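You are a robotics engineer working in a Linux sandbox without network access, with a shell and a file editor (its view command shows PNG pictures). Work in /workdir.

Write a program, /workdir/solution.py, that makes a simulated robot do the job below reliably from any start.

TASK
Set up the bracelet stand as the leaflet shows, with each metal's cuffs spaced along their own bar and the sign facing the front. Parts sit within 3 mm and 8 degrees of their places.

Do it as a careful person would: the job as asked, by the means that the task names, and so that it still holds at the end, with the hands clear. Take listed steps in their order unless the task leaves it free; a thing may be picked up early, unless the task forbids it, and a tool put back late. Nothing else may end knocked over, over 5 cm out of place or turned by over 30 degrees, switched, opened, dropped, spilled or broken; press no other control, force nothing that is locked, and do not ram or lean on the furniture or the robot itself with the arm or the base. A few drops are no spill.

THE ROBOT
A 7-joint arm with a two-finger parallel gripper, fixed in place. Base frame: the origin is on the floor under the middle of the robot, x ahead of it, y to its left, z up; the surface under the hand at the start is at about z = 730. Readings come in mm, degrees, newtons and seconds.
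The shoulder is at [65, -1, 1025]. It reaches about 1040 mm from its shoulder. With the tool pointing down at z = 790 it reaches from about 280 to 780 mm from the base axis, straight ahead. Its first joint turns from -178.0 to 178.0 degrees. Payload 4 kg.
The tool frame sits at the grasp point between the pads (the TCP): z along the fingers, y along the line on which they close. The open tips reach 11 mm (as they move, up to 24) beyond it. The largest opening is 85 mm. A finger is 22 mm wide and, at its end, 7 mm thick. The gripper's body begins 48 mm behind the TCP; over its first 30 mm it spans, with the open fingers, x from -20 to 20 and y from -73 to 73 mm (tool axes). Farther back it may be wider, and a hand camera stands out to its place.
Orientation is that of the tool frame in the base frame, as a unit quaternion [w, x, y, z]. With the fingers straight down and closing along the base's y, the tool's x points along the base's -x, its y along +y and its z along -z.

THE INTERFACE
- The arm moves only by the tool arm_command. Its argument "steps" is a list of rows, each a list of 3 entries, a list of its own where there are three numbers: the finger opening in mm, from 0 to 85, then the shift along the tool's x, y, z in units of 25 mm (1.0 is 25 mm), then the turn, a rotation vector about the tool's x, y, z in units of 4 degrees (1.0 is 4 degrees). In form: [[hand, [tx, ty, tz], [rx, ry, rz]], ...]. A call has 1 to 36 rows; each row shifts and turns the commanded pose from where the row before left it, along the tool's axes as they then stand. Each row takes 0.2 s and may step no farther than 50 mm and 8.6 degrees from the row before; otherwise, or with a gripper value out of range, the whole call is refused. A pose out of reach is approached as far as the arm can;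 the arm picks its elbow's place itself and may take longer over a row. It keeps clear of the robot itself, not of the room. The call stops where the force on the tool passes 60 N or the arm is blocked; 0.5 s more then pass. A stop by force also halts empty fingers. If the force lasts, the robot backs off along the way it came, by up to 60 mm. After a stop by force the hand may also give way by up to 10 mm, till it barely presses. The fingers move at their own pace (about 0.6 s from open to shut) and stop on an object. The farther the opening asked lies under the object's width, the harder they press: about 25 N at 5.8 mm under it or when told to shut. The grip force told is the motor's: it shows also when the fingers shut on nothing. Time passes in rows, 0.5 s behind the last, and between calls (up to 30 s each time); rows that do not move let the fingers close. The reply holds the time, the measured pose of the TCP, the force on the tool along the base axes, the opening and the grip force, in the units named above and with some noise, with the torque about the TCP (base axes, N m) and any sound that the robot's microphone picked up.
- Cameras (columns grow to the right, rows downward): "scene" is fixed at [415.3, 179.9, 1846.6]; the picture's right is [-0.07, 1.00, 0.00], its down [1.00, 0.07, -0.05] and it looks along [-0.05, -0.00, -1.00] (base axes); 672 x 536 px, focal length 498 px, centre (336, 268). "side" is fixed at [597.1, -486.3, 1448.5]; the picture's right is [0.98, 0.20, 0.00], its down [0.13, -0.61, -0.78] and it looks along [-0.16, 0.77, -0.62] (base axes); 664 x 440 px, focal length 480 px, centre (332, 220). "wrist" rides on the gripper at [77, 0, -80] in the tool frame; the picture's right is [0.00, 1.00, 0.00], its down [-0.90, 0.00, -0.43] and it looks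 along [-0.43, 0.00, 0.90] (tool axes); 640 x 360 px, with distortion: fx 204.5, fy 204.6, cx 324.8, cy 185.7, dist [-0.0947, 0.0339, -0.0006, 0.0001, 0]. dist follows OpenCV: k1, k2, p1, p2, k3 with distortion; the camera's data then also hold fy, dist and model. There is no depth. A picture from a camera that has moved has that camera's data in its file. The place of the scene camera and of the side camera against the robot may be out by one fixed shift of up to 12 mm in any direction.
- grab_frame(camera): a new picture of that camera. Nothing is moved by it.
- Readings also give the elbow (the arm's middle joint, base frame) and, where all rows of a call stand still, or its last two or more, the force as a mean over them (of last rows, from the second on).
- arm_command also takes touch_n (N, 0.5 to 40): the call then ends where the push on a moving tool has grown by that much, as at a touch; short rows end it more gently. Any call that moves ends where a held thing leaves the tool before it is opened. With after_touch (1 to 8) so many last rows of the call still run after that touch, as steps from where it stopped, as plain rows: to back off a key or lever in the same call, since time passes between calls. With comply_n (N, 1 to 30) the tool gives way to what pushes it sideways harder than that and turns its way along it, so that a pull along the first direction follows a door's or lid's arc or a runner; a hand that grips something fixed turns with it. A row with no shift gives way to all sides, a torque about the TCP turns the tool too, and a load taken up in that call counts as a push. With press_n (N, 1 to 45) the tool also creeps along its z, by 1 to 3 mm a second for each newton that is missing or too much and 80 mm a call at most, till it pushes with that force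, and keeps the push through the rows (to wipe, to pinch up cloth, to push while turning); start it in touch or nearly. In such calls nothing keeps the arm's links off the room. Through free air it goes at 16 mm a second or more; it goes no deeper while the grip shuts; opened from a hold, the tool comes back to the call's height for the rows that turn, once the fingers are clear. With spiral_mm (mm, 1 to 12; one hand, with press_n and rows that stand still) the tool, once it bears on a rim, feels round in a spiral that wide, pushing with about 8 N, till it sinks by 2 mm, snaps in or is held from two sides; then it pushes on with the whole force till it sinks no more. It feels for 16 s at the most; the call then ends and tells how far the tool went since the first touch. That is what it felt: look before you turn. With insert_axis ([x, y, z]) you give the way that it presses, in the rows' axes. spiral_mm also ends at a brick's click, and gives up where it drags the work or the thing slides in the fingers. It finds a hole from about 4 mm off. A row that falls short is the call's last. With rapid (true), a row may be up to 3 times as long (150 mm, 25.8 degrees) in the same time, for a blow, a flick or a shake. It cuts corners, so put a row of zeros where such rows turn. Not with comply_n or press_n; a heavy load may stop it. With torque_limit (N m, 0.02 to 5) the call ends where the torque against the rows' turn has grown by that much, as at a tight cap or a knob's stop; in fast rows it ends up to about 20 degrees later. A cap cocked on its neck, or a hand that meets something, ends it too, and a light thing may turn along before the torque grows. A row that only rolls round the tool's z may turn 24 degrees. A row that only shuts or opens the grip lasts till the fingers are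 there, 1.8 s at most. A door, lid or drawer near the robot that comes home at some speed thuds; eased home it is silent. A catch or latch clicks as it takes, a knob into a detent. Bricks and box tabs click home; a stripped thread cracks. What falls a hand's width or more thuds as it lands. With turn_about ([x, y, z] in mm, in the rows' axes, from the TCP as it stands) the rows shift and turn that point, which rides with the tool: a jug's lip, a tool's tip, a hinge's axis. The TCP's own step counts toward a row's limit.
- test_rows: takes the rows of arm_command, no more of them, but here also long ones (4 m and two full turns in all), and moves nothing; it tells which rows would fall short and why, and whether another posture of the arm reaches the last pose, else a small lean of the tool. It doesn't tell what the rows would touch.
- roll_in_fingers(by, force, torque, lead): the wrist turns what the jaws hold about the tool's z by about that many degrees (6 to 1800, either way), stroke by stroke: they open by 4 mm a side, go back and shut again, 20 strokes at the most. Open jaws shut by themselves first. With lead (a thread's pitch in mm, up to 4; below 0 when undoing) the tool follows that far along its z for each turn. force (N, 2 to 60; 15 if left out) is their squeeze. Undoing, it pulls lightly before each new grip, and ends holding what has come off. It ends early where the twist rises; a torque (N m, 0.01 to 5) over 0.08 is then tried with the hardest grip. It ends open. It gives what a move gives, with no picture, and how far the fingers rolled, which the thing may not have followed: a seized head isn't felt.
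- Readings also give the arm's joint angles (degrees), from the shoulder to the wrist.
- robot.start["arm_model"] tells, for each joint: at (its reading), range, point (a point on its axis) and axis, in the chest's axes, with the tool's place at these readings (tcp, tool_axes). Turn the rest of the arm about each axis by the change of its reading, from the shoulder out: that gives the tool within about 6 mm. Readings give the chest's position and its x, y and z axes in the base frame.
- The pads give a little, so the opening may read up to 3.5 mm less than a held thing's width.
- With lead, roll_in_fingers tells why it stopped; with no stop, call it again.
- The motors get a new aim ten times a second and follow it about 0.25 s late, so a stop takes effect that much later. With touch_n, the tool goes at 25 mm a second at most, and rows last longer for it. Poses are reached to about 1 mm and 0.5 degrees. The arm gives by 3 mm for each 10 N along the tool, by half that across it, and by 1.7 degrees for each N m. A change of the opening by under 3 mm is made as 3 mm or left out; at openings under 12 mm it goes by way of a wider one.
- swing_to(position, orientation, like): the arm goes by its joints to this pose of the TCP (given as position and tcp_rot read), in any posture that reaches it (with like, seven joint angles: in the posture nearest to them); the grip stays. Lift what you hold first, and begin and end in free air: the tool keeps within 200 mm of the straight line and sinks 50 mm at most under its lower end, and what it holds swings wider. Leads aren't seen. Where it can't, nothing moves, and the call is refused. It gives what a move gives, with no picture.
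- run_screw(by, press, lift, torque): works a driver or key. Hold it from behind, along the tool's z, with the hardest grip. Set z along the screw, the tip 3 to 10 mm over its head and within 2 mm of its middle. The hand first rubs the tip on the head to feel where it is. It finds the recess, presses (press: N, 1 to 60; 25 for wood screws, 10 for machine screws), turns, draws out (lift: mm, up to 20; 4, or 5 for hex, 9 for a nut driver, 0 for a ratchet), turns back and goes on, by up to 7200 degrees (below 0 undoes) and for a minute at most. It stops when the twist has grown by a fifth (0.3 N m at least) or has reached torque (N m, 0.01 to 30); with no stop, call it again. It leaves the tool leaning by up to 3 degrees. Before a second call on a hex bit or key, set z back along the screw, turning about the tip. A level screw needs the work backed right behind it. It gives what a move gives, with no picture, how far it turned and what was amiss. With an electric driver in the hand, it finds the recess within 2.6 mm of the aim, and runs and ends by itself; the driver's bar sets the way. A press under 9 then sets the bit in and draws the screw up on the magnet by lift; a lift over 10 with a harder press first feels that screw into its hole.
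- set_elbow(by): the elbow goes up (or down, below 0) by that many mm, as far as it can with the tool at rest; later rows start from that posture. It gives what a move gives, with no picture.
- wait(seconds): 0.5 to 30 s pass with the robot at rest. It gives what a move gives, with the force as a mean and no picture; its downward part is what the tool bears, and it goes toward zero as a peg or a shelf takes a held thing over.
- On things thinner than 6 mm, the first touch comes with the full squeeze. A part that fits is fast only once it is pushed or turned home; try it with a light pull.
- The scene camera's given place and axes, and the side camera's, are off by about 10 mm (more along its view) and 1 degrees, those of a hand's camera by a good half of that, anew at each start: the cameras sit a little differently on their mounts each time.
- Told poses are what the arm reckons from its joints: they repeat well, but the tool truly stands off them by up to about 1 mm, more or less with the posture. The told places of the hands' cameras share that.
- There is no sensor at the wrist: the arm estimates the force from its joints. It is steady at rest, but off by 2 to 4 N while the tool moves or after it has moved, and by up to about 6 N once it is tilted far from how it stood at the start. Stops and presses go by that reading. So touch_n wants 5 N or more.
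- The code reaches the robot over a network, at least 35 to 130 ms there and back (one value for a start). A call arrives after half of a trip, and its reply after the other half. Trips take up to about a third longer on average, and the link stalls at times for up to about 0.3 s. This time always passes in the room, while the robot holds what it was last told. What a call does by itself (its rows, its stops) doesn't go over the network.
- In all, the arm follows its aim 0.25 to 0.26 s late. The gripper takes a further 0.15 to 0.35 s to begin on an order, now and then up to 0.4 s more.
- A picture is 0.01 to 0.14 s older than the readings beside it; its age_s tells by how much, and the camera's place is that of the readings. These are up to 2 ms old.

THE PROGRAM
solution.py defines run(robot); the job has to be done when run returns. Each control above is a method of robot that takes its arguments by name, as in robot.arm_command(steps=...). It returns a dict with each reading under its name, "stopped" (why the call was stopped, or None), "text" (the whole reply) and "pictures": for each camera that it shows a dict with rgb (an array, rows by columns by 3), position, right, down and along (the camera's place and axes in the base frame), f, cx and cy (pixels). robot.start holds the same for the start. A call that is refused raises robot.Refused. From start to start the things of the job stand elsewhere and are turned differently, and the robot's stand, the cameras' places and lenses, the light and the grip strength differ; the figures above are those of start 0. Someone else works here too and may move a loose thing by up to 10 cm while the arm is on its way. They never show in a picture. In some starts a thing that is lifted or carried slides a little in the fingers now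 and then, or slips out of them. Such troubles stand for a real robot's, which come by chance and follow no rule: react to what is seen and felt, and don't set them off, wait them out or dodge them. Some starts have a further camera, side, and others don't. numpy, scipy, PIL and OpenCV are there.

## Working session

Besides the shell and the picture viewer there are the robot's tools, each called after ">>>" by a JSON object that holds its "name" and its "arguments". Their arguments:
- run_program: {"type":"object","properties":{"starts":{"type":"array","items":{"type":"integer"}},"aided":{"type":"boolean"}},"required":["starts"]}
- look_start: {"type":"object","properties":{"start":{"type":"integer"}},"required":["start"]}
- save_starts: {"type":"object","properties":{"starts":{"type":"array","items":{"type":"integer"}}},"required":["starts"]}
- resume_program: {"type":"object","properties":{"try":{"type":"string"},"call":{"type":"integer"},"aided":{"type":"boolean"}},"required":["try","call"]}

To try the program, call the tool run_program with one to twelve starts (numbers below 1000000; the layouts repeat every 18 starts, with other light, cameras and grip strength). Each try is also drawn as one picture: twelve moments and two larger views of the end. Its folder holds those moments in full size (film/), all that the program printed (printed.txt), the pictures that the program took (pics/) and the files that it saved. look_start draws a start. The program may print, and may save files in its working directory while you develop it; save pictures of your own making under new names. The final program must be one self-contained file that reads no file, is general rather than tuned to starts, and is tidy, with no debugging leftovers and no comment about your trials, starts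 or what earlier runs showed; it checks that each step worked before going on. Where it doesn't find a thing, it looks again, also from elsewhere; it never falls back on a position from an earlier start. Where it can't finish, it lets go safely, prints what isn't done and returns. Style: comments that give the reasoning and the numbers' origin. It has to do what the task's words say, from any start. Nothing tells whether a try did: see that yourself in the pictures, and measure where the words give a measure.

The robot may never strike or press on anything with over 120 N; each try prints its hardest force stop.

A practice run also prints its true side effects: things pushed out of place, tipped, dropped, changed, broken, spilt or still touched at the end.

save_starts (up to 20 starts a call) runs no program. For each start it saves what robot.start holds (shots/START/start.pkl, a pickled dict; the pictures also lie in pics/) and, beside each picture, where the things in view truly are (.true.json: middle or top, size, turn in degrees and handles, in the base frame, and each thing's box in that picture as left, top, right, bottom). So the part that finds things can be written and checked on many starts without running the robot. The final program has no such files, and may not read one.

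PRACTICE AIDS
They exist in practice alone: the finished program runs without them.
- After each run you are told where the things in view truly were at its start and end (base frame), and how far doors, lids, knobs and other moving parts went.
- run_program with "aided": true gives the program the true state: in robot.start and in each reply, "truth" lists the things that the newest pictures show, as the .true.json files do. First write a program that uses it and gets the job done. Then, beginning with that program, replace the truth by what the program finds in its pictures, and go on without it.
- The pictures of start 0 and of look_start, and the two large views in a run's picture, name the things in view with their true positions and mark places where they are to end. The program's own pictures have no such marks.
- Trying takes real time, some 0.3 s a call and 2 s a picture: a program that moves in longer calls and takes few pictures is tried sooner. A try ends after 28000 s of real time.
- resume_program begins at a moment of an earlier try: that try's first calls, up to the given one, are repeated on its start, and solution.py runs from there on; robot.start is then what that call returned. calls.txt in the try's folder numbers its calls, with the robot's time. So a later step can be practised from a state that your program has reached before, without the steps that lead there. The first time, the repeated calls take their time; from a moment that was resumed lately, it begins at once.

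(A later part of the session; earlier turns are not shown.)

>>> {"name": "run_program", "arguments": {"starts": [107,108,109,110,111,112,113,114]}}

```text
start 107: the program ran to its end; ended at 1108 s after 572 calls; force stops 0; side effects: none; picture: runs/029_start107/film.png
truly, at the start (base frame, mm): stepped side middle [491.0, 284.0, 811.0], turned -90.0 degrees; stepped side middle [491.0, 236.0, 811.0], turned -90.0 degrees; velvet bar middle [481.0, 184.0, 751.0], turned 0.0 degrees; velvet bar middle [481.0, 129.0, 751.0], turned 0.0 degrees; velvet bar middle [481.0, 74.0, 751.0], turned 0.0 degrees; copper cuff middle [451.0, -428.0, 776.0], turned -90.0 degrees; copper cuff middle [351.0, -380.0, 776.0], turned -90.0 degrees; copper cuff middle [551.0, -476.0, 776.0], turned -90.0 degrees; brass cuff middle [351.0, -476.0, 776.0], turned -90.0 degrees; brass cuff middle [451.0, -380.0, 776.0], turned -90.0 degrees; brass cuff middle [551.0, -428.0, 776.0], turned -90.0 degrees; aluminium cuff middle [551.0, -380.0, 776.0], turned -90.0 degrees; aluminium cuff middle [451.0, -476.0, 776.0], turned -90.0 degrees; aluminium cuff middle [351.0, -428.0, 776.0], turned -90.0 degrees; shop sign middle [319.0, 144.0, 760.0], turned -90.0 degrees; ring post middle [563.0, -249.0, 776.0], turned -131.0 degrees
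truly, at the end (base frame, mm): stepped side middle [422.0, 7.0, 816.0], turned -90.0 degrees; stepped side middle [421.0, -193.0, 816.0], turned -90.0 degrees; velvet bar middle [483.0, -92.0, 878.0], turned -90.0 degrees; velvet bar middle [421.0, -93.0, 848.0], turned -90.0 degrees; velvet bar middle [359.0, -93.0, 818.0], turned -90.0 degrees; copper cuff middle [357.0, -92.0, 805.0], turned -90.0 degrees; copper cuff middle [359.0, -38.0, 805.0], turned -90.0 degrees; copper cuff middle [359.0, -148.0, 805.0], turned -90.0 degrees; brass cuff middle [420.0, -38.0, 835.0], turned -90.0 degrees; brass cuff middle [420.0, -93.0, 835.0], turned -90.0 degrees; brass cuff middle [420.0, -147.0, 835.0], turned -90.0 degrees; aluminium cuff middle [483.0, -148.0, 865.0], turned -90.0 degrees; aluminium cuff middle [483.0, -92.0, 865.0], turned -90.0 degrees; aluminium cuff middle [484.0, -38.0, 865.0], turned -90.0 degrees; shop sign middle [317.0, -93.0, 765.0], turned -90.0 degrees; ring post middle [381.0, -253.0, 782.0], turned -180.0 degrees
Trouble: the bar slipped out of the fingers.
Trouble: the brass cuff slipped out of the fingers.
Trouble: the brass cuff has shifted in the fingers.
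The stand is set up.

start 108: the program ran to its end; ended at 1148 s after 585 calls; force stops 0; side effects: none; picture: runs/029_start108/film.png
truly, at the start (base frame, mm): stepped side middle [182.0, 583.0, 811.0], turned -45.0 degrees; stepped side middle [216.0, 549.0, 811.0], turned -45.0 degrees; velvet bar middle [245.0, 506.0, 751.0], turned 45.0 degrees; velvet bar middle [284.0, 467.0, 751.0], turned 45.0 degrees; velvet bar middle [323.0, 428.0, 751.0], turned 45.0 degrees; copper cuff middle [657.0, 52.0, 776.0], turned -45.0 degrees; copper cuff middle [552.0, 15.0, 776.0], turned -45.0 degrees; copper cuff middle [762.0, 88.0, 776.0], turned -45.0 degrees; brass cuff middle [620.0, -53.0, 776.0], turned -45.0 degrees; brass cuff middle [623.0, 86.0, 776.0], turned -45.0 degrees; brass cuff middle [728.0, 122.0, 776.0], turned -45.0 degrees; aluminium cuff middle [694.0, 156.0, 776.0], turned -45.0 degrees; aluminium cuff middle [691.0, 18.0, 776.0], turned -45.0 degrees; aluminium cuff middle [586.0, -19.0, 776.0], turned -45.0 degrees; shop sign middle [159.0, 363.0, 760.0], turned -45.0 degrees; ring post middle [684.0, 219.0, 776.0], turned 79.0 degrees
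truly, at the end (base frame, mm): stepped side middle [328.0, 337.0, 816.0], turned -45.0 degrees; stepped side middle [470.0, 196.0, 816.0], turned -45.0 degrees; velvet bar middle [443.0, 310.0, 878.0], turned 135.0 degrees; velvet bar middle [399.0, 266.0, 848.0], turned -45.0 degrees; velvet bar middle [355.0, 223.0, 818.0], turned -45.0 degrees; copper cuff middle [355.0, 223.0, 805.0], turned -45.0 degrees; copper cuff middle [315.0, 262.0, 805.0], turned -45.0 degrees; copper cuff middle [394.0, 184.0, 805.0], turned -45.0 degrees; brass cuff middle [359.0, 305.0, 835.0], turned -45.0 degrees; brass cuff middle [397.0, 265.0, 835.0], turned -45.0 degrees; brass cuff middle [437.0, 227.0, 835.0], turned -45.0 degrees; aluminium cuff middle [481.0, 271.0, 865.0], turned -45.0 degrees; aluminium cuff middle [442.0, 311.0, 865.0], turned -45.0 degrees; aluminium cuff middle [403.0, 348.0, 865.0], turned -45.0 degrees; shop sign middle [326.0, 194.0, 765.0], turned -45.0 degrees; ring post middle [484.0, 126.0, 782.0], turned 135.0 degrees
Trouble: the bar slipped out of the fingers.
Trouble: the post does not go into its place.
The stand is set up.

start 109: the program ran to its end; ended at 923 s after 515 calls; force stops 0; side effects: none; picture: runs/029_start109/film.png
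truly, at the start (base frame, mm): stepped side middle [252.0, 583.0, 811.0], turned -45.0 degrees; stepped side middle [286.0, 549.0, 811.0], turned -45.0 degrees; velvet bar middle [316.0, 506.0, 751.0], turned 45.0 degrees; velvet bar middle [355.0, 467.0, 751.0], turned 45.0 degrees; velvet bar middle [394.0, 428.0, 751.0], turned 45.0 degrees; copper cuff middle [728.0, 52.0, 776.0], turned -45.0 degrees; copper cuff middle [623.0, 15.0, 776.0], turned -45.0 degrees; copper cuff middle [832.0, 88.0, 776.0], turned -45.0 degrees; brass cuff middle [691.0, -53.0, 776.0], turned -45.0 degrees; brass cuff middle [694.0, 86.0, 776.0], turned -45.0 degrees; brass cuff middle [798.0, 122.0, 776.0], turned -45.0 degrees; aluminium cuff middle [764.0, 156.0, 776.0], turned -45.0 degrees; aluminium cuff middle [762.0, 18.0, 776.0], turned -45.0 degrees; aluminium cuff middle [657.0, -19.0, 776.0], turned -45.0 degrees; shop sign middle [230.0, 363.0, 760.0], turned -45.0 degrees; ring post middle [375.0, 148.0, 767.0], turned -104.0 degrees
truly, at the end (base frame, mm): stepped side middle [399.0, 338.0, 816.0], turned -45.0 degrees; stepped side middle [540.0, 197.0, 816.0], turned -45.0 degrees; velvet bar middle [513.0, 311.0, 878.0], turned -45.0 degrees; velvet bar middle [469.0, 267.0, 848.0], turned -45.0 degrees; velvet bar middle [426.0, 223.0, 818.0], turned -45.0 degrees; copper cuff middle [426.0, 222.0, 805.0], turned -45.0 degrees; copper cuff middle [386.0, 262.0, 805.0], turned -45.0 degrees; copper cuff middle [464.0, 185.0, 805.0], turned -46.0 degrees; brass cuff middle [430.0, 306.0, 835.0], turned -45.0 degrees; brass cuff middle [470.0, 267.0, 835.0], turned -45.0 degrees; brass cuff middle [508.0, 227.0, 835.0], turned -45.0 degrees; aluminium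 cuff middle [552.0, 272.0, 865.0], turned -45.0 degrees; aluminium cuff middle [513.0, 311.0, 865.0], turned -45.0 degrees; aluminium cuff middle [474.0, 349.0, 865.0], turned -45.0 degrees; shop sign middle [396.0, 193.0, 765.0], turned -45.0 degrees; ring post middle [554.0, 125.0, 782.0], turned 135.0 degrees
The stand is set up.

start 110: the program ran to its end; ended at 1086 s after 567 calls; force stops 0; side effects: none; picture: runs/029_start110/film.png
truly, at the start (base frame, mm): stepped side middle [182.0, 583.0, 811.0], turned -45.0 degrees; stepped side middle [216.0, 549.0, 811.0], turned -45.0 degrees; velvet bar middle [245.0, 506.0, 751.0], turned 45.0 degrees; velvet bar middle [284.0, 467.0, 751.0], turned 45.0 degrees; velvet bar middle [323.0, 428.0, 751.0], turned 45.0 degrees; copper cuff middle [657.0, 52.0, 776.0], turned -45.0 degrees; copper cuff middle [552.0, 15.0, 776.0], turned -45.0 degrees; copper cuff middle [762.0, 88.0, 776.0], turned -45.0 degrees; brass cuff middle [620.0, -53.0, 776.0], turned -45.0 degrees; brass cuff middle [623.0, 86.0, 776.0], turned -45.0 degrees; brass cuff middle [728.0, 122.0, 776.0], turned -45.0 degrees; aluminium cuff middle [694.0, 156.0, 776.0], turned -45.0 degrees; aluminium cuff middle [691.0, 18.0, 776.0], turned -45.0 degrees; aluminium cuff middle [586.0, -19.0, 776.0], turned -45.0 degrees; shop sign middle [159.0, 363.0, 760.0], turned -45.0 degrees; ring post middle [663.0, 230.0, 776.0], turned -20.0 degrees
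truly, at the end (base frame, mm): stepped side middle [328.0, 338.0, 816.0], turned -45.0 degrees; stepped side middle [470.0, 196.0, 816.0], turned -45.0 degrees; velvet bar middle [442.0, 311.0, 878.0], turned -45.0 degrees; velvet bar middle [399.0, 266.0, 848.0], turned -45.0 degrees; velvet bar middle [354.0, 224.0, 818.0], turned -45.0 degrees; copper cuff middle [355.0, 223.0, 805.0], turned -45.0 degrees; copper cuff middle [316.0, 262.0, 805.0], turned -45.0 degrees; copper cuff middle [394.0, 184.0, 805.0], turned -45.0 degrees; brass cuff middle [359.0, 306.0, 835.0], turned -45.0 degrees; brass cuff middle [398.0, 267.0, 835.0], turned -45.0 degrees; brass cuff middle [438.0, 228.0, 835.0], turned -45.0 degrees; aluminium cuff middle [481.0, 272.0, 865.0], turned -45.0 degrees; aluminium cuff middle [442.0, 309.0, 865.0], turned -45.0 degrees; aluminium cuff middle [403.0, 348.0, 865.0], turned -45.0 degrees; shop sign middle [326.0, 193.0, 765.0], turned -45.0 degrees; ring post middle [484.0, 125.0, 782.0], turned -135.0 degrees
Trouble: the post does not go into its place.
The stand is set up.

start 111: the program ran to its end; ended at 1603 s after 833 calls; force stops 0; side effects: none; picture: runs/029_start111/film.png
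truly, at the start (base frame, mm): stepped side middle [252.0, 654.0, 811.0], turned -45.0 degrees; stepped side middle [286.0, 620.0, 811.0], turned -45.0 degrees; velvet bar middle [316.0, 576.0, 751.0], turned 45.0 degrees; velvet bar middle [355.0, 537.0, 751.0], turned 45.0 degrees; velvet bar middle [394.0, 499.0, 751.0], turned 45.0 degrees; copper cuff middle [728.0, 122.0, 776.0], turned -45.0 degrees; copper cuff middle [623.0, 86.0, 776.0], turned -45.0 degrees; copper cuff middle [832.0, 159.0, 776.0], turned -45.0 degrees; brass cuff middle [691.0, 18.0, 776.0], turned -45.0 degrees; brass cuff middle [694.0, 156.0, 776.0], turned -45.0 degrees; brass cuff middle [798.0, 193.0, 776.0], turned -45.0 degrees; aluminium cuff middle [764.0, 227.0, 776.0], turned -45.0 degrees; aluminium cuff middle [762.0, 88.0, 776.0], turned -45.0 degrees; aluminium cuff middle [657.0, 52.0, 776.0], turned -45.0 degrees; shop sign middle [230.0, 433.0, 760.0], turned -45.0 degrees; ring post middle [593.0, 444.0, 776.0], turned 62.0 degrees
truly, at the end (base frame, mm): stepped side middle [400.0, 410.0, 816.0], turned -45.0 degrees; stepped side middle [542.0, 268.0, 816.0], turned -45.0 degrees; velvet bar middle [515.0, 384.0, 878.0], turned -45.0 degrees; velvet bar middle [472.0, 339.0, 848.0], turned -45.0 degrees; velvet bar middle [428.0, 294.0, 818.0], turned -45.0 degrees; copper cuff middle [428.0, 294.0, 805.0], turned -45.0 degrees; copper cuff middle [389.0, 334.0, 805.0], turned -45.0 degrees; copper cuff middle [468.0, 256.0, 805.0], turned -46.0 degrees; brass cuff middle [432.0, 377.0, 835.0], turned -45.0 degrees; brass cuff middle [470.0, 338.0, 835.0], turned -45.0 degrees; brass cuff middle [512.0, 300.0, 835.0], turned -45.0 degrees; aluminium cuff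 middle [554.0, 344.0, 865.0], turned -45.0 degrees; aluminium cuff middle [515.0, 383.0, 865.0], turned -45.0 degrees; aluminium cuff middle [475.0, 421.0, 865.0], turned -45.0 degrees; shop sign middle [398.0, 265.0, 765.0], turned -45.0 degrees; ring post middle [557.0, 198.0, 782.0], turned 45.0 degrees
Trouble: the post slipped out of the fingers.
Trouble: the post does not go into its place.
Trouble: the post does not go into its place.
Trouble: the post does not go into its place.
The stand is set up.

start 112: the program ran to its end; ended at 952 s after 510 calls; force stops 0; side effects: none; picture: runs/029_start112/film.png
truly, at the start (base frame, mm): stepped side middle [182.0, 654.0, 811.0], turned -45.0 degrees; stepped side middle [216.0, 620.0, 811.0], turned -45.0 degrees; velvet bar middle [245.0, 576.0, 751.0], turned 45.0 degrees; velvet bar middle [284.0, 537.0, 751.0], turned 45.0 degrees; velvet bar middle [323.0, 499.0, 751.0], turned 45.0 degrees; copper cuff middle [657.0, 122.0, 776.0], turned -45.0 degrees; copper cuff middle [552.0, 86.0, 776.0], turned -45.0 degrees; copper cuff middle [762.0, 159.0, 776.0], turned -45.0 degrees; brass cuff middle [620.0, 18.0, 776.0], turned -45.0 degrees; brass cuff middle [623.0, 156.0, 776.0], turned -45.0 degrees; brass cuff middle [728.0, 193.0, 776.0], turned -45.0 degrees; aluminium cuff middle [694.0, 227.0, 776.0], turned -45.0 degrees; aluminium cuff middle [691.0, 88.0, 776.0], turned -45.0 degrees; aluminium cuff middle [586.0, 52.0, 776.0], turned -45.0 degrees; shop sign middle [159.0, 433.0, 760.0], turned -45.0 degrees; ring post middle [416.0, 105.0, 767.0], turned -86.0 degrees
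truly, at the end (base frame, mm): stepped side middle [328.0, 408.0, 816.0], turned -45.0 degrees; stepped side middle [469.0, 267.0, 816.0], turned -45.0 degrees; velvet bar middle [442.0, 382.0, 878.0], turned -45.0 degrees; velvet bar middle [399.0, 338.0, 848.0], turned -45.0 degrees; velvet bar middle [355.0, 293.0, 818.0], turned -45.0 degrees; copper cuff middle [354.0, 293.0, 805.0], turned -44.0 degrees; copper cuff middle [316.0, 332.0, 805.0], turned -45.0 degrees; copper cuff middle [393.0, 255.0, 805.0], turned -45.0 degrees; brass cuff middle [358.0, 376.0, 835.0], turned -45.0 degrees; brass cuff middle [398.0, 338.0, 835.0], turned -45.0 degrees; brass cuff middle [436.0, 299.0, 835.0], turned -45.0 degrees; aluminium cuff middle [481.0, 343.0, 865.0], turned -45.0 degrees; aluminium cuff middle [444.0, 384.0, 865.0], turned -44.0 degrees; aluminium cuff middle [405.0, 421.0, 865.0], turned -45.0 degrees; shop sign middle [326.0, 264.0, 765.0], turned -45.0 degrees; ring post middle [484.0, 197.0, 782.0], turned 135.0 degrees
The stand is set up.

start 113: the program ran to its end; ended at 1010 s after 557 calls; force stops 0; side effects: none; picture: runs/029_start113/film.png
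truly, at the start (base frame, mm): stepped side middle [491.0, 184.0, 811.0], turned -90.0 degrees; stepped side middle [491.0, 136.0, 811.0], turned -90.0 degrees; velvet bar middle [481.0, 84.0, 751.0], turned 0.0 degrees; velvet bar middle [481.0, 29.0, 751.0], turned 0.0 degrees; velvet bar middle [481.0, -26.0, 751.0], turned 0.0 degrees; copper cuff middle [451.0, -528.0, 776.0], turned -90.0 degrees; copper cuff middle [351.0, -480.0, 776.0], turned -90.0 degrees; copper cuff middle [551.0, -576.0, 776.0], turned -90.0 degrees; brass cuff middle [351.0, -576.0, 776.0], turned -90.0 degrees; brass cuff middle [451.0, -480.0, 776.0], turned -90.0 degrees; brass cuff middle [551.0, -528.0, 776.0], turned -90.0 degrees; aluminium cuff middle [551.0, -480.0, 776.0], turned -90.0 degrees; aluminium cuff middle [451.0, -576.0, 776.0], turned -90.0 degrees; aluminium cuff middle [351.0, -528.0, 776.0], turned -90.0 degrees; shop sign middle [319.0, 44.0, 760.0], turned -90.0 degrees; ring post middle [590.0, -177.0, 776.0], turned -14.0 degrees
truly, at the end (base frame, mm): stepped side middle [421.0, -93.0, 816.0], turned -90.0 degrees; stepped side middle [421.0, -293.0, 816.0], turned -90.0 degrees; velvet bar middle [484.0, -193.0, 878.0], turned -90.0 degrees; velvet bar middle [421.0, -194.0, 848.0], turned -90.0 degrees; velvet bar middle [359.0, -192.0, 818.0], turned -90.0 degrees; copper cuff middle [359.0, -193.0, 805.0], turned -90.0 degrees; copper cuff middle [358.0, -138.0, 805.0], turned -89.0 degrees; copper cuff middle [359.0, -248.0, 805.0], turned -90.0 degrees; brass cuff middle [420.0, -138.0, 835.0], turned -90.0 degrees; brass cuff middle [420.0, -192.0, 835.0], turned -90.0 degrees; brass cuff middle [421.0, -248.0, 835.0], turned -90.0 degrees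; aluminium cuff middle [483.0, -248.0, 865.0], turned -90.0 degrees; aluminium cuff middle [484.0, -193.0, 865.0], turned -90.0 degrees; aluminium cuff middle [483.0, -138.0, 865.0], turned -90.0 degrees; shop sign middle [317.0, -193.0, 765.0], turned -90.0 degrees; ring post middle [381.0, -353.0, 782.0], turned -92.0 degrees
Trouble: the bar slipped out of the fingers.
Trouble: the bar slipped out of the fingers.
The stand is set up.

start 114: the program ran to its end; ended at 890 s after 486 calls; force stops 0; side effects: none; picture: runs/029_start114/film.png
truly, at the start (base frame, mm): stepped side middle [441.0, 284.0, 811.0], turned -90.0 degrees; stepped side middle [441.0, 236.0, 811.0], turned -90.0 degrees; velvet bar middle [431.0, 184.0, 751.0], turned 0.0 degrees; velvet bar middle [431.0, 129.0, 751.0], turned 0.0 degrees; velvet bar middle [431.0, 74.0, 751.0], turned 0.0 degrees; copper cuff middle [401.0, -428.0, 776.0], turned -90.0 degrees; copper cuff middle [301.0, -380.0, 776.0], turned -90.0 degrees; copper cuff middle [501.0, -476.0, 776.0], turned -90.0 degrees; brass cuff middle [301.0, -476.0, 776.0], turned -90.0 degrees; brass cuff middle [401.0, -380.0, 776.0], turned -90.0 degrees; brass cuff middle [501.0, -428.0, 776.0], turned -90.0 degrees; aluminium cuff middle [501.0, -380.0, 776.0], turned -90.0 degrees; aluminium cuff middle [401.0, -476.0, 776.0], turned -90.0 degrees; aluminium cuff middle [301.0, -428.0, 776.0], turned -90.0 degrees; shop sign middle [269.0, 144.0, 760.0], turned -90.0 degrees; ring post middle [532.0, -329.0, 776.0], turned 55.0 degrees
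truly, at the end (base frame, mm): stepped side middle [371.0, 7.0, 816.0], turned -90.0 degrees; stepped side middle [371.0, -193.0, 816.0], turned -90.0 degrees; velvet bar middle [433.0, -93.0, 878.0], turned -90.0 degrees; velvet bar middle [371.0, -92.0, 848.0], turned -90.0 degrees; velvet bar middle [309.0, -93.0, 818.0], turned -90.0 degrees; copper cuff middle [309.0, -93.0, 805.0], turned -89.0 degrees; copper cuff middle [309.0, -39.0, 805.0], turned -90.0 degrees; copper cuff middle [309.0, -149.0, 805.0], turned -90.0 degrees; brass cuff middle [371.0, -37.0, 835.0], turned -90.0 degrees; brass cuff middle [371.0, -93.0, 835.0], turned -90.0 degrees; brass cuff middle [371.0, -148.0, 835.0], turned -90.0 degrees; aluminium cuff middle [433.0, -149.0, 865.0], turned -89.0 degrees; aluminium cuff middle [434.0, -93.0, 865.0], turned -90.0 degrees; aluminium cuff middle [434.0, -38.0, 865.0], turned -89.0 degrees; shop sign middle [267.0, -94.0, 765.0], turned -90.0 degrees; ring post middle [331.0, -253.0, 782.0], turned -90.0 degrees
The stand is set up.
```

```bash
cd /workdir && for s in 108 110 111; do echo == $s; grep -n -E "post|peg|seat [1-7]|TROUBLE" runs/029_start$s/log.txt | cut -c1-170 | head -60; done
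```

```text
== 108
2:[17]   search post (0,) [(236.0, 168.0, 20.0, 0.5), (-131.0, 284.0, 21.0, 0.17), (67.0, 180.0, 19.0, 0.09), (117.0, -153.0, 12.0, 0.07)]
3:[28]   confirm post [236.   168.11  -5.    -0.    -0.    62.4 ] 0.84 0.47 3 0.0
47:[164] TROUBLE the bar slipped out of the fingers [ 25.7   63.78 182.65] 348.8
141:[389]   peg 1 0.61 [(60, 9), (78, 17), (88, 23), (4, 27), (10, 21), (31, 21), (32, 20), (33, 19), (52, 8)]
142:[389] plan post 4.8 16.6 1 [160. -40.   0.   0.   0.   0.]
143:[393] post at [235.91 168.56  -4.43   0.34  -0.12  93.6 ] moved [ 0.08 -0.34  0.22  0.21 -0.21 -0.  ] 0.85
152:[412]   seat 1 True [ 0.95  0.01 11.94] [-0.6, 3.3, -1.3] [20.5, 36.3, 6.5, 105.7, -6.7, 38.6, -51.1]
155:[418]   seat 2 True [ 0.4  -0.47 11.55] [-2.3, 0.7, -0.7] [21.6, 36.3, 8.3, 105.8, -8.6, 38.6, -57.0]
160:[423]   seat 3 False [0.93 1.29 8.39] [-4.9, -0.6, 14.9] [21.8, 36.3, 8.0, 105.7, -7.7, 38.5, -54.4]
165:[428]   seat 4 False [ 0.33  0.5  10.82] [-4.5, -1.6, 18.6] [22.0, 36.4, 7.7, 105.7, -6.5, 38.5, -47.8]
168:[434]   seat 5 True [ 0.54  0.22 11.2 ] [-1.1, 0.8, -1.1] [24.2, 36.2, 11.2, 106.3, -10.2, 38.0, -60.3]
173:[440]   seat 6 False [ 0.04  0.13 10.4 ] [-6.2, -0.7, 19.9] [20.5, 36.1, 5.6, 106.2, -4.8, 37.5, -45.4]
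177:[445]   seat 7 False [ 1.61  0.72 10.81] [-2.2, 0.2, 20.8] [25.4, 36.5, 12.6, 105.9, -10.7, 38.6, -64.3]
178:[446] TROUBLE the post does not go into its place [160.4  -40.94  70.54] 874.5
180:[462]   still at post [(236.0, 165.0, 20.0, 0.49)]
181:[473]   confirm post [235.91 164.97  -5.    -0.     0.    39.08] 0.81 0.47 3 0.0
182:[477]   peg 1 0.6 [(32, 21), (42, 6), (59, 6), (76, 11), (81, 10), (4, 19), (11, 21), (24, 22), (25, 23)]
183:[477] plan post 4.5 16.6 1 [160. -40.   0.  -0.  -0. -90.]
184:[481] post at [ 235.98  165.07   -4.7     0.06    0.12 -154.68] moved [-0.08 -0.01  0.04 -0.04  0.06  0.  ] 0.88
190:[508]   inspect post [-0.2   0.04  0.47  0.24 -0.07  0.06] 0.82 457 0.82 [0.83 0.81 0.82 0.81 0.83 0.78]
== 110
3:[18]   search post (0,) [(213.0, 160.0, 20.0, 0.51), (-121.0, 285.0, 11.0, 0.19), (-3.0, 153.0, 20.0, 0.15), (316.0, 93.0, 7.0, 0.13)]
4:[25]   confirm post [212.6  160.1   -5.     0.     0.   101.74] 0.8 0.41 3 0.0
133:[365]   peg 1 0.57 [(11, 21), (21, 16), (29, 16), (33, 18), (54, 3), (62, 6), (77, 10), (86, 13), (3, 18)]
134:[365] plan post 4.8 16.6 1 [160. -40.   0.   0.   0.   0.]
135:[369] post at [213.04 160.03  -4.71   0.03  -0.16 100.83] moved [-0.07  0.44  0.05  0.11  0.12  0.  ] 0.72
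145:[386]   seat 1 True [-0.65 -0.9  13.85] [2.1, 0.1, 0.8] [25.5, 36.3, 12.9, 106.9, -11.9, 37.7, -46.9]
148:[392]   seat 2 True [ 0.83  0.63 13.95] [0.4, -0.8, 3.6] [26.4, 36.6, 14.6, 106.6, -13.8, 38.0, -53.1]
151:[398]   seat 3 True [-0.88 -0.63 13.86] [0.8, -1.9, 2.3] [25.9, 36.5, 13.7, 106.7, -13.0, 38.2, -49.5]
157:[404]   seat 4 True [-0.44  0.6  16.42] [-0.4, -0.6, 1.9] [25.7, 36.4, 13.1, 106.8, -12.2, 37.7, -42.5]
162:[410]   seat 5 True [ 0.41 -0.62 13.28] [-0.6, -0.7, 2.5] [27.8, 36.6, 16.6, 106.9, -15.4, 38.1, -55.5]
165:[416]   seat 6 True [ 0.68  0.77 13.25] [1.3, -0.3, 2.6] [23.9, 36.4, 10.7, 106.4, -9.6, 37.6, -40.8]
168:[422]   seat 7 True [ 0.    0.87 11.97] [0.5, 1.0, 1.6] [28.4, 37.0, 17.1, 106.6, -15.7, 38.4, -59.5]
169:[423] TROUBLE the post does not go into its place [160.13 -41.09  77.03] 797.3
171:[437]   still at post [(213.0, 159.0, 20.0, 0.45)]
172:[445]   confirm post [212.54 158.88  -5.     0.     0.    29.74] 0.8 0.41 3 0.0
173:[448]   peg 1 0.71 [(34, 26), (38, 28), (41, 29), (67, 17), (71, 18), (80, 23), (90, 26), (7, 20), (20, 19)]
174:[448] plan post 4.6 16.6 1 [160. -40.   0.   0.   0.   0.]
175:[452] post at [212.91 158.65  -4.69  -0.14  -0.1  131.2 ] moved [ 0.21  0.71  0.01 -0.09  0.02  0.  ] 0.82
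181:[477]   inspect post [-0.4   0.56  0.72 -0.02  0.18  0.  ] 0.77 465 0.77 [0.77 0.73 0.77 0.74 0.77 0.77]
== 111
6:[34]   search post (0,) [(12.0, 162.0, 20.0, 0.49), (-132.0, 271.0, 12.0, 0.12), (-32.0, 131.0, 19.0, 0.11), (126.0, 172.0, 21.0, 0.09)]
7:[45]   confirm post [ 11.81 162.19  -5.     0.     0.   116.26] 0.75 0.42 3 0.0
33:[112]   seat 1 True [ 0.33  0.35 10.55] [-1.4, 0.0, 0.4] [54.1, 35.1, 5.6, 92.7, -3.8, 43.7, -2.2]
35:[117]   seat 2 False [0.59 3.4  8.52] [1.3, 1.0, 12.1] [53.2, 37.6, 4.6, 87.8, -3.2, 49.3, -2.8]
38:[122]   seat 3 False [ 0.01 -0.08  1.31] [0.7, -1.6, 3.5] [53.8, 35.1, 4.9, 95.2, -3.1, 39.4, -2.9]
152:[399]   peg 0 0.0 [(26, 0), (36, 0), (46, 0), (56, 0), (66, 0), (76, 0), (86, 0), (6, 0), (16, 0)]
153:[399] plan post 4.7 16.6 1 [160. -40.   0.   0.   0.   0.]
154:[403] post at [ 11.84 161.85  -4.82   0.16   0.03 116.26] moved [-0.32  0.13  0.18  0.09 -0.1  -0.  ] 0.78
157:[408] TROUBLE the post slipped out of the fingers [ 12.38 161.78  90.61] 730.6
159:[418]   still at post [(12.0, 162.0, 19.0, 0.48)]
160:[432]   confirm post [  12.47  161.47   -5.     -0.      0.   -105.57] 0.75 0.4 3 0.0
161:[432]   peg 0 0.0 [(74, 0), (84, 0), (4, 0), (14, 0), (24, 0), (34, 0), (44, 0), (54, 0), (64, 0)]
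162:[432] plan post 4.7 16.6 1 [160. -40.   0.   0.   0.   0.]
163:[436] post at [ 12.51 160.98  -4.78   0.37  -0.09  74.43] moved [-0.46 -0.17  0.22  0.22 -0.28  0.  ] 0.89
172:[456]   seat 1 True [ 0.03 -0.25 13.58] [-0.7, -1.1, 0.7] [29.9, 45.0, 14.2, 86.4, -12.8, 50.5, -52.7]
175:[462]   seat 2 True [-0.19 -0.69 13.89] [-2.2, 0.7, 1.6] [31.2, 45.0, 16.1, 86.8, -14.4, 50.4, -59.8]
178:[468]   seat 3 True [-0.38 -0.43 13.58] [-1.4, 0.7, 1.2] [30.0, 45.0, 14.6, 86.7, -13.7, 50.4, -55.5]
183:[474]   seat 4 True [ 0.05  0.46 13.62] [-0.3, -0.7, 2.1] [29.5, 44.6, 13.3, 87.1, -12.1, 49.3, -48.9]
186:[480]   seat 5 True [-0.51  0.39 13.32] [-0.7, 0.1, 0.1] [31.5, 45.1, 16.8, 87.0, -15.6, 50.0, -62.5]
189:[486]   seat 6 True [-0.09 -0.03 13.38] [-0.1, 0.8, 0.2] [28.0, 44.5, 11.1, 87.1, -10.5, 49.2, -46.0]
191:[491]   seat 7 False [ 0.18  0.46 13.35] [-4.8, -1.2, 21.9] [31.8, 45.3, 17.4, 86.6, -15.9, 50.6, -66.1]
192:[492] TROUBLE the post does not go into its place [160.21 -40.47  66.89] 914.4
194:[508]   still at post [(11.0, 160.0, 20.0, 0.5)]
195:[521]   confirm post [ 11.28 160.42  -5.    -0.    -0.   162.51] 0.77 0.4 3 0.0
196:[521]   peg 0 0.0 [(73, 0), (83, 0), (3, 0), (13, 0), (23, 0), (33, 0), (43, 0), (53, 0), (63, 0)]
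197:[521] plan post 4.8 16.6 1 [160. -40.   0.   0.   0.   0.]
198:[525] post at [ 11.32 159.97  -4.8    0.32  -0.08  72.51] moved [-0.42 -0.18  0.2   0.2  -0.24  0.  ] 0.78
206:[545]   seat 1 True [-0.23  0.63 12.97] [-0.2, -0.9, 1.0] [29.3, 44.9, 13.3, 86.7, -12.7, 49.8, -37.2]
209:[551]   seat 2 True [ 0.65  0.18 12.38] [-0.4, -0.9, -0.1] [30.4, 45.0, 15.1, 87.0, -14.2, 49.7, -44.6]
211:[556]   seat 3 False [ 0.86 -0.17 11.91] [-5.8, -3.2, 22.1] [29.7, 45.3, 14.0, 86.2, -13.0, 50.3, -41.0]
213:[561]   seat 4 False [ 1.11  0.09 12.36] [-6.5, -2.4, 21.3] [29.0, 45.1, 12.6, 86.5, -11.4, 49.8, -35.1]
216:[567]   seat 5 True [-0.09  0.75 12.85] [-0.4, -0.2, 1.0] [31.2, 45.2, 16.0, 86.8, -14.6, 49.9, -48.4]
219:[573]   seat 6 True [ 0.05 -1.08 14.38] [-0.7, -1.5, 1.0] [27.3, 44.4, 9.8, 87.1, -9.3, 49.1, -31.9]
224:[578]   seat 7 False [ 0.04  0.81 10.28] [-3.2, -2.6, 17.7] [31.0, 45.2, 15.9, 86.4, -14.5, 50.5, -52.1]
225:[579] TROUBLE the post does not go into its place [158.91 -40.14  74.07] 1098.4
227:[595]   still at post [(11.0, 155.0, 21.0, 0.53)]
228:[609]   confirm post [  10.95  155.42   -5.      0.      0.   -109.66] 0.75 0.4 3 0.0
229:[609]   peg 0 0.0 [(70, 0), (80, 0), (0, 0), (10, 0), (20, 0), (30, 0), (40, 0), (50, 0), (60, 0)]
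230:[609] plan post 4.6 16.6 1 [160. -40.   0.  -0.  -0. -90.]
231:[613] post at [ 11.2  155.27  -4.7    0.47   0.08  70.34] moved [-0.06 -0.29  0.3   0.4  -0.19  0.  ] 0.78
239:[632]   seat 1 False [-0.56  0.87 13.08] [-5.9, -1.6, 20.9] [31.4, 45.5, 16.5, 86.4, -15.0, 50.5, -81.2]
242:[638]   seat 2 True [ 1.06 -1.01 12.83] [-1.6, 0.8, 2.2] [32.4, 45.5, 18.4, 86.7, -16.6, 50.6, -87.4]
244:[643]   seat 3 False [ 2.08 -0.34 12.5 ] [-6.2, -4.1, 21.0] [31.8, 45.7, 17.9, 86.3, -16.6, 50.8, -83.6]
247:[649]   seat 4 True [ 0.8   0.32 13.25] [0.0, 1.3, 1.1] [30.8, 45.2, 15.7, 86.9, -14.6, 49.8, -77.3]
250:[655]   seat 5 True [-0.02  0.47 12.99] [-0.5, -0.9, 1.3] [33.4, 45.9, 20.1, 86.5, -18.4, 51.1, -90.4]
253:[661]   seat 6 False [-0.4   0.89 13.08] [-4.3, 0.9, 21.8] [29.9, 45.1, 14.3, 86.9, -13.8, 49.4, -73.7]
255:[666]   seat 7 False [ 0.12  0.35 12.73] [-5.9, -2.9, 21.0] [33.7, 46.0, 21.0, 86.6, -19.5, 51.1, -93.0]
256:[667] TROUBLE the post does not go into its place [159.43 -39.86  67.56] 1288.1
258:[682]   still at post [(10.0, 155.0, 21.0, 0.48)]
259:[694]   confirm post [ 10.23 155.39  -5.    -0.    -0.   122.68] 0.69 0.39 3 0.0
260:[694]   peg 0 0.0 [(33, 0), (43, 0), (53, 0), (63, 0), (73, 0), (83, 0), (3, 0), (13, 0), (23, 0)]
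261:[694] plan post 4.7 16.6 1 [160. -40.   0.   0.   0.   0.]
262:[698] post at [  9.43 155.11  -4.65   0.42  -0.42  32.68] moved [-0.83  0.2   0.35  0.28 -0.51  0.  ] 0.8
270:[716]   seat 1 False [ 0.26  1.98 10.28] [-1.4, -0.5, 17.4] [28.5, 45.1, 11.7, 86.7, -11.1, 49.0, -57.5]
273:[722]   seat 2 False [-0.53  0.8  11.64] [-7.8, -1.6, 22.2] [29.7, 45.1, 13.7, 86.7, -12.9, 49.6, -64.4]
275:[727]   seat 3 False [ 0.58  2.05 11.14] [-1.4, -1.1, 18.5] [29.0, 45.0, 12.7, 86.9, -12.2, 49.0, -60.6]
277:[732]   seat 4 False [0.46 1.38 0.21] [1.9, 1.6, 2.3] [28.0, 46.0, 11.0, 86.8, -10.9, 48.1, -53.7]
278:[747]   inspect post [ 0.46  1.44  0.76 -0.18  0.08  0.04] 0.77 464 0.77 [0.76 0.75 0.75 0.76 0.76 0.5 ]
```

```bash
cd /workdir && cat src/f_parts.py
```

```text
# ---------------------------------------------------------------- the parts

# The tool's pose in the part's frame, the part's thickness there, and the opening around it.
Grip = collections.namedtuple("Grip", "T width opening")

TILTS = (0, 10, -10, 18, -18, 26, -26, 34, -34, 45, -45, 39, -39, 51, -51)
CORNERS = ((1, -1), (-1, 1), (-1, -1), (1, 1))
ASIDE = (0, 1, -1, 0, 2, -2, 3, -3)                  # by how many steps each attempt is varied


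def pinch(frame, tips, tilt, width, spare=12):
    """Closes along the frame's y, coming down its z, with the middle of the tips at that point."""
    return Grip(frame @ pose(tips) @ hand_down(0, tilt) @ up(-tip_reach(width)), width, width + spare)


def flat_pinches(frames, width, height, asides=(0,)):
    """Grips on something so high that lies flat about the frames' origins.

    The 22 mm wide tips stay 1.5 mm over what it lies on; if they lean, their lowest corner, which
    then does all the holding, goes nearer. Taken with the hand leaning by 45 degrees one way, the
    thing stands upright when the hand leans the other way.
    """
    return [pinch(frame, (0.2 * tilt + aside, 0, 10 * np.sin(np.radians(abs(tilt))) + 1.5 - height / 2),
                  tilt, width) for aside in asides for tilt in TILTS for frame in frames]


def lying(axis):
    """The two turns that lay a flat part, with its faces across this axis (x or y), on either face."""
    return [turn(np.cross(axis, Z), angle) for angle in (90, -90)]


def corner_first(place, corner, leans):
    """The way of a tenon into a slot that has only half a mm to spare on each side.

    The part leans, so that one corner of the tenon is lowest. That corner dips in 2 mm short of
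    the slot's corner and slides there, a little too far: the arm gives, and the slot's walls set
    the place. Then the part comes upright about that corner.
    """
    tip = apply(place, corner)
    sx, sy = np.sign(tip[:2] - place[:2, 3])
    mouth = 0 if over(BOARD, *tip[:2]) else HOLDER_TOP

    def at(share, aside, depth):
        lean = turn(Y, sx * leans[0] * share) @ turn(X, -sy * leans[1] * share)
        return shift(tip[0] + sx * aside, tip[1] + sy * aside, mouth - depth) @ lean @ pose(-tip) @ place

    return [at(1, -2, -28), at(1, -2, -5), at(1, -2, 2), at(1, 1.2, 2.5), at(0, 0.8, 3.5), at(0, 0, 4.5)]


def straight_down(place, heights=(40, 10, 0.8)):
    return [up(height) @ place for height in heights]


class Thing:
    """Something loose on the table. T is its pose or, while it is lost, where it was last."""

    def __init__(self, name, shape, T=None):
        self.name, self.shape, self.T, self.lost = name, shape, T, T is None
        self.cached = (None, [])

    def solids(self):
        if not self.lost and self.cached[0] is not self.T:
            self.cached = (self.T, [s.moved(self.T) for s in self.shape.solids])
        return [] if self.lost else self.cached[1]


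class Part(Thing):
    """A part of the stand. Each kind tells, besides its shape:

    twins: the turns that it may as well have in its place;
    play, seated_play: how far it may be off along and about its own axes, when it stands as in
        the kit and when it is in its place;
    axis, leans: its axis (a plate's normal), and how that may lean, the likely leans first;
    spins, fine_spins: its turns about the axis that change its outline much, or only in detail;
    stances: the spins that set one of its edges on the ground;
    racks, lies: its places in the kit, and its turns when laid on the table, for changing grips;
    grips(T): the ways to hold it when it is at T, the best first;
    ways_out(T): paths that may lift it clear;
    way_in(place, attempt): its poses from over a place to where it is let go.
    """
    twins, spins, stances, fine_spins, racks = HALF_TURN, (0,), (0,), (0,), ()
    seated_play = (0.5, 0.5, 2, 1, 1, 1)
    good_fit = 0.62                                  # share of edge points on edges; 0.8 to 1 is usual
    unmistaken = 1.15                                # share plus likeness; racks can fake 1.05 of a sign
    wall = None                                      # points that show its metal, if that matters
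    push = 8                                         # N, at which its way in is given up
    caught = 6                                       # mm short of its place, it can only drop home
    snug = 0                                         # mm of room that its place lacks for any grip
    sticks = True                                    # whether it can stay up on its place's rim
    leeway = 3.5                                     # mm; slots hold a part home, or else 6 mm off or more
    least_slide = 2                                  # mm; less of a change in the hand may be the fit's error
    overlook = 55                                    # mm over the grip, the part shows past the tips

    def __init__(self, name, T=None):
        super().__init__(name, self.shape, T)
        self.metal = self.colour = None              # its tint as first seen, and as last seen
        self.stood_at = T                            # its last pose out of the hand
        self.aims = []                               # the places that it has been taken up for
        self.failed = []                             # poses of the tool that did not get hold of it

    def slack(self):
        """Once it is out of the kit's order, one picture adds little to those that found it."""
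        return self.play if lean_of(self.T[:3, 2]) < 3 else (0.7, 0.7, 0.7, 1, 1, 1)

    def ways_out(self, T):
        return [[up(self.overlook) @ T]]

    def is_slot(self, place):
        return clearance(apply(place, self.shape.skin), FIXTURES.solids, 0) < -3

    def off(self, place):
        """By how many mm and degrees it misses that place."""
        middle = pose(self.shape.middle)
        return min((apart(self.T @ twin @ middle, place @ middle) for twin in self.shape.twins),
                   key=lambda miss: miss[1])

    def is_at(self, place):
        """Of the 8 degrees that the task allows, 2 are left for the error of the measurement."""
        return not self.lost and np.all(np.less(self.off(place), (self.leeway, 6)))


class Side(Part):
    shape, twins, play, overlook, push = SIDE, (np.eye(4),), (1.5, 1.5, 1, 1, 1, 1), 72, 22
    axis, spins, lies = X, range(0, 360, 6), lying(X)
    stances = (0, 28, -28, 90, -90, 154, -154, 180)
    leans = ((90, 83, 97, 76, 104), (0, 180, 9, 171), (17, 163), (*range(25, 70, 7), *range(113, 158, 7)))

    def grips(self, T):
        # On the middle step, near over the centre of mass; the high step passes under the palm.
        grips = [pinch(shift(0, 12, 76) @ turn(Z, yaw), (0, 0, 0), tilt, 9, 13)
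                 for tilt in TILTS for yaw in (90, -90)]
        # Lying, it fits between the fingers only across its high step and across its low end.
        for site, width in ((shift(0, 58, 112), 54), (shift(0, -76, 35) @ turn(X, 90), 70)):
            grips += flat_pinches([site @ face @ half for face in self.lies for half in HALF_TURN], width, 9)
        return grips

    def way_in(self, place, attempt):
        if not self.is_slot(place):
            return straight_down(place)
        # Seen edge-on, a swing between the pads hardly shows; later attempts allow for one.
        sx, sy = CORNERS[attempt % 4]
        swung = place @ up(90) @ turn(X, 2 * ASIDE[attempt]) @ up(-90)
        return corner_first(swung, (4.5 * sx, 60 * sy, -TAB_DEPTH), (6, 3)) + [swung]


class Bar(Part):
    shape, twins, play, seated_play = BAR, BAR.twins, (3, 3, 0.5, 6, 0.3, 2), (2, 0.5, 2, 1, 1, 0.3)
    axis, fine_spins, lies = X, range(0, 90, 15), (np.eye(4),)
    leans = ((90, 84), (78, 71, 64), (56, 48, 40, 30, 20))

    def grips(self, T):
        # Off the middle towards the camera, which then has the near end in view. If it has
        # rolled, the hand leans in the end so that the square ends meet their notches.
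        frames = [roll @ half for roll in levelled(T, X) for half in HALF_TURN]
        return [pinch(frame, (along, 0, -6), tilt, 2 * BAR_RADIUS, 14) for tilt in TILTS[:7]
                for along in (25, 50, 0, -50, 80, -80) for frame in frames]

    def way_in(self, place, attempt):
        # The notches' chamfers lead it in across; lengthwise the velvet has 1.5 mm to spare. Its
        # ends may be rolled by 5 degrees at most, and it rolls a little as the fingers close on it.
        along, roll = (0, 0, 0, 2, 0, 0, -2, 0)[attempt], (0, 8, -8, 0, 16, -16, 0, 0)[attempt]
        return straight_down(shift(along, 0, 0) @ place @ turn(X, roll), (45, 20, 0.3))


class Cuff(Part):
    shape, twins, snug, overlook, sticks = CUFF, HALF_TURN, 2, 62, False
    leeway = 2.3                                     # no slot guides it: the task's 3 mm, less a fit's error
    good_fit, unmistaken = 0.5, 0.8                  # its edges fade where it mirrors the ground
    play, seated_play = (3, 0.3, 0.3, 0.5, 2, 4), (2, 1, 0.5, 3, 2, 3)
    axis, fine_spins, lies = X, range(0, 360, 20), [np.eye(4)] + lying(X)
    leans = ((0, 90, 76), (15, 30, 45, 60))
    racks = [shift(u, v, RAIL_TOP + CUFF_WALL - CUFF_RADIUS) for v in RACK_V for u in RACK_PLACES]
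    wall = CUFF_RADIUS * np.array([heading(90, angle) for angle in range(-30, 211, 6)])

    def grips(self, T):
        # Edge to edge on the front of the arc: over the top the fingers would meet the bar.
        grips = [pinch(turn(Z, yaw), (-26 + 0.45 * min(tilt, 0), 0, -8 - 0.25 * abs(tilt)), tilt, CUFF_WIDTH)
                 for yaw in (90, -90) for tilt in (0, 5, -5, 10, -10, 15, 20, 25, 30)]
        # Rolled, it is taken edge to edge wherever the hand gets at its wall.
        for tilt, at, yaw in itertools.product((0, 20, -20, 40, -40, 60, -60, 80, -80),
                                               (0, 25, -25, 50, -50, 75, -75, 100, -100), (90, -90)):
            grips.append(pinch(turn(X, at) @ up(CUFF_RADIUS - 1) @ turn(X, tilt) @ turn(Z, yaw),
                               (0, 0, -7), 0, CUFF_WIDTH))
        # Flat or on its back, it is taken across a diameter that keeps clear of its gap.
        spins = [turn(X, angle) for angle in (0, 20, -20, 40, -40)]
        spins += [spin for spin in levelled(T, X) if spin[1, 1] > 0.7]
        for spin in spins:
            grips += flat_pinches([spin @ face @ half for face in lying(X) for half in HALF_TURN],
                                  2 * CUFF_RADIUS, CUFF_WIDTH)
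        # Hemmed in, by its wall, which bends by 2.3 mm over the width of a pad.
        frames = [turn(X, at) @ shift(0, CUFF_RADIUS - 2, 0) @ face @ half
                  for at in range(-30, 211, 20) for face in lying(X) for half in HALF_TURN]
        return grips + flat_pinches(frames, CUFF_WALL + 2.3, CUFF_WIDTH)

    def ways_out(self, T):
        # Rolled on a rail or bar, it is first lifted till that is at its centre, then drawn off.
        return super().ways_out(T) + [[up(lift) @ T, up(lift) @ T @ up(38), up(self.overlook) @ T @ up(38)]
                                      for lift in (23, 15)]

    def way_in(self, place, attempt):
        # The gap passes the bar with 3 mm to spare on either side. It is set down, as a fall
        # would leave it swinging, and settles by half a mm to the front, where it was held.
        aside = shift(0, 2.5 * ASIDE[attempt], 0)
        return straight_down(aside @ place, (74, 57, 22)) + straight_down(shift(0, 0.5, 0) @ place, (12, -0.7))


class Post(Part):
    shape, twins, play, overlook, push = POST, POST.twins, (1, 1, 0.5, 0.5, 0.5, 0.01), 66, 22
    axis, fine_spins, lies, good_fit, unmistaken = Z, range(0, 90, 15), (np.eye(4),), 0.5, 0.8
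    leans = ((0,), (68, 80, 92, 104), (14, 28, 42, 56, 116, 130))

    def grips(self, T):
        # By its shaft, just over the flange.
        level = levelled(T, Z)
        spins = level + [turn(Z, yaw) for yaw in range(0, 360, 15) if lean_of(T[:3, 2]) < 15]
        grips = [pinch(spin, (0, 0, 14 + 0.2 * abs(tilt)), tilt, 16.6, 20) for tilt in TILTS for spin in spins]
        # Lying, also across its shaft or flange, and from aside: both are round.
        for aside, (z, width), tilt in itertools.product((0, 12, -12, 24, -24), ((24, 16.6), (5, 29.2)), TILTS[::2]):
            grips += [pinch(spin @ turn(Z, aside), (3 * s, 0, z), s * (90 + way * tilt), width, 9)
                      for spin in level for s in (1, -1) for way in (1, -1)]
        return grips

    def way_in(self, place, attempt):
        if not self.is_slot(place):
            return straight_down(place)
        # The peg may be turned by 4 degrees at most; later attempts try to either side.
        sx, sy = CORNERS[attempt % 4]
        turned = place @ turn(Z, 4 * ASIDE[attempt])
        return corner_first(turned, (6.9 * sx, 6.9 * sy, -PEG_DEPTH), (6, 6)) + [turned]


class Ring(Part):
    shape, play, seated_play = RING, (0.8, 0.8, 0.3, 0.3, 0.3, 0.01), (0.3, 0.3, 1, 1, 1, 0.01)
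    twins = [turn(Z, angle) @ flip for angle in range(0, 360, 15) for flip in RING.twins]
    axis, leans, lies, caught, sticks = Z, ((0,), (35, 60, 90)), (np.eye(4),), 30, False
    good_fit, unmistaken = 0.38, 0.8                 # its edges lie too close together to be told apart
    wall = 11 * np.array([heading(angle) for angle in range(0, 360, 10)])

    def off(self, place):
        return apart(self.T, place)[0], 90 - abs(90 - lean_of(self.T[:3, 2]))

    def grips(self, T):
        # A leaning ring is taken across its level diameter.
        frames = self.twins if abs(T[2, 2]) > 0.97 else [
            spin @ flip for spin in levelled(T, Z) for flip in RING.twins]
        return flat_pinches(frames, 22, RING_HEIGHT, (0, -5, 5))

    def way_in(self, place, attempt):
        return straight_down(place, (85 - place[2, 3], 68 - place[2, 3], 0.5))


class Sign(Part):
    shape, twins, play, push, caught = SIGN, (np.eye(4),), (1.5, 1, 1, 1.5, 0.5, 1), 22, 2.5
    axis, spins, lies = Y, range(0, 180, 8), [np.eye(4)] + lying(Y)
    leans, stances = ((0, 90, 80, 10), (19, 30, 40, 50, 60, 70)), (0, 90)
    least_slide = 8                                  # the camera has the held sign edge-on
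    # A lying sign cannot be taken by its faces: it is first stood on end in its holder.
    racks = [shift(*SIGN_HOLDER, MAT_Z) @ half @ stance for half in HALF_TURN for stance in (
        np.eye(4), shift(-21, 0, 70) @ turn(Y, 90), shift(21, 0, 70) @ turn(Y, -90))]

    def grips(self, T):
        # By its top edge, between two cuffs: the copper cuffs hang only 10 mm behind it.
        grips = [pinch(half, (along + 0.5 * tilt, 0, 42 - 7 + 0.1 * abs(tilt)), tilt, 6, 7)
                 for tilt in (0, 4, -4, 8, -8, 12, -12, 16, -16) for along in (27.5, -27.5) for half in HALF_TURN]
        grips += [pinch(half, (-np.sign(tilt) * 52, 0, 26), tilt, 6) for tilt in TILTS[9:] for half in HALF_TURN]
        # Lying, across its width; less deep if it slopes, for the sake of the lower finger.
        frames = [shift(along, 0, 21) @ face @ half
                  for along in (0, 30, -30, 55, -55) for face in lying(Y) for half in HALF_TURN]
        return grips + flat_pinches(frames, 42, 6) + flat_pinches(frames, 42, 3)

    def way_in(self, place, attempt):
        if not self.is_slot(place):
            return straight_down(place)
        # In the stand the knuckles would meet the front bar any deeper, so it drops the rest.
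        corners = [(x, y, z) for x in (70, -70) for y in (-3, 3) for z in (0, 42)]
        lowest = sorted(corners, key=lambda corner: np.round(apply(place, corner)[[2, 1]]).tolist())
        return corner_first(place, lowest[attempt % 2], (2, 3))
```

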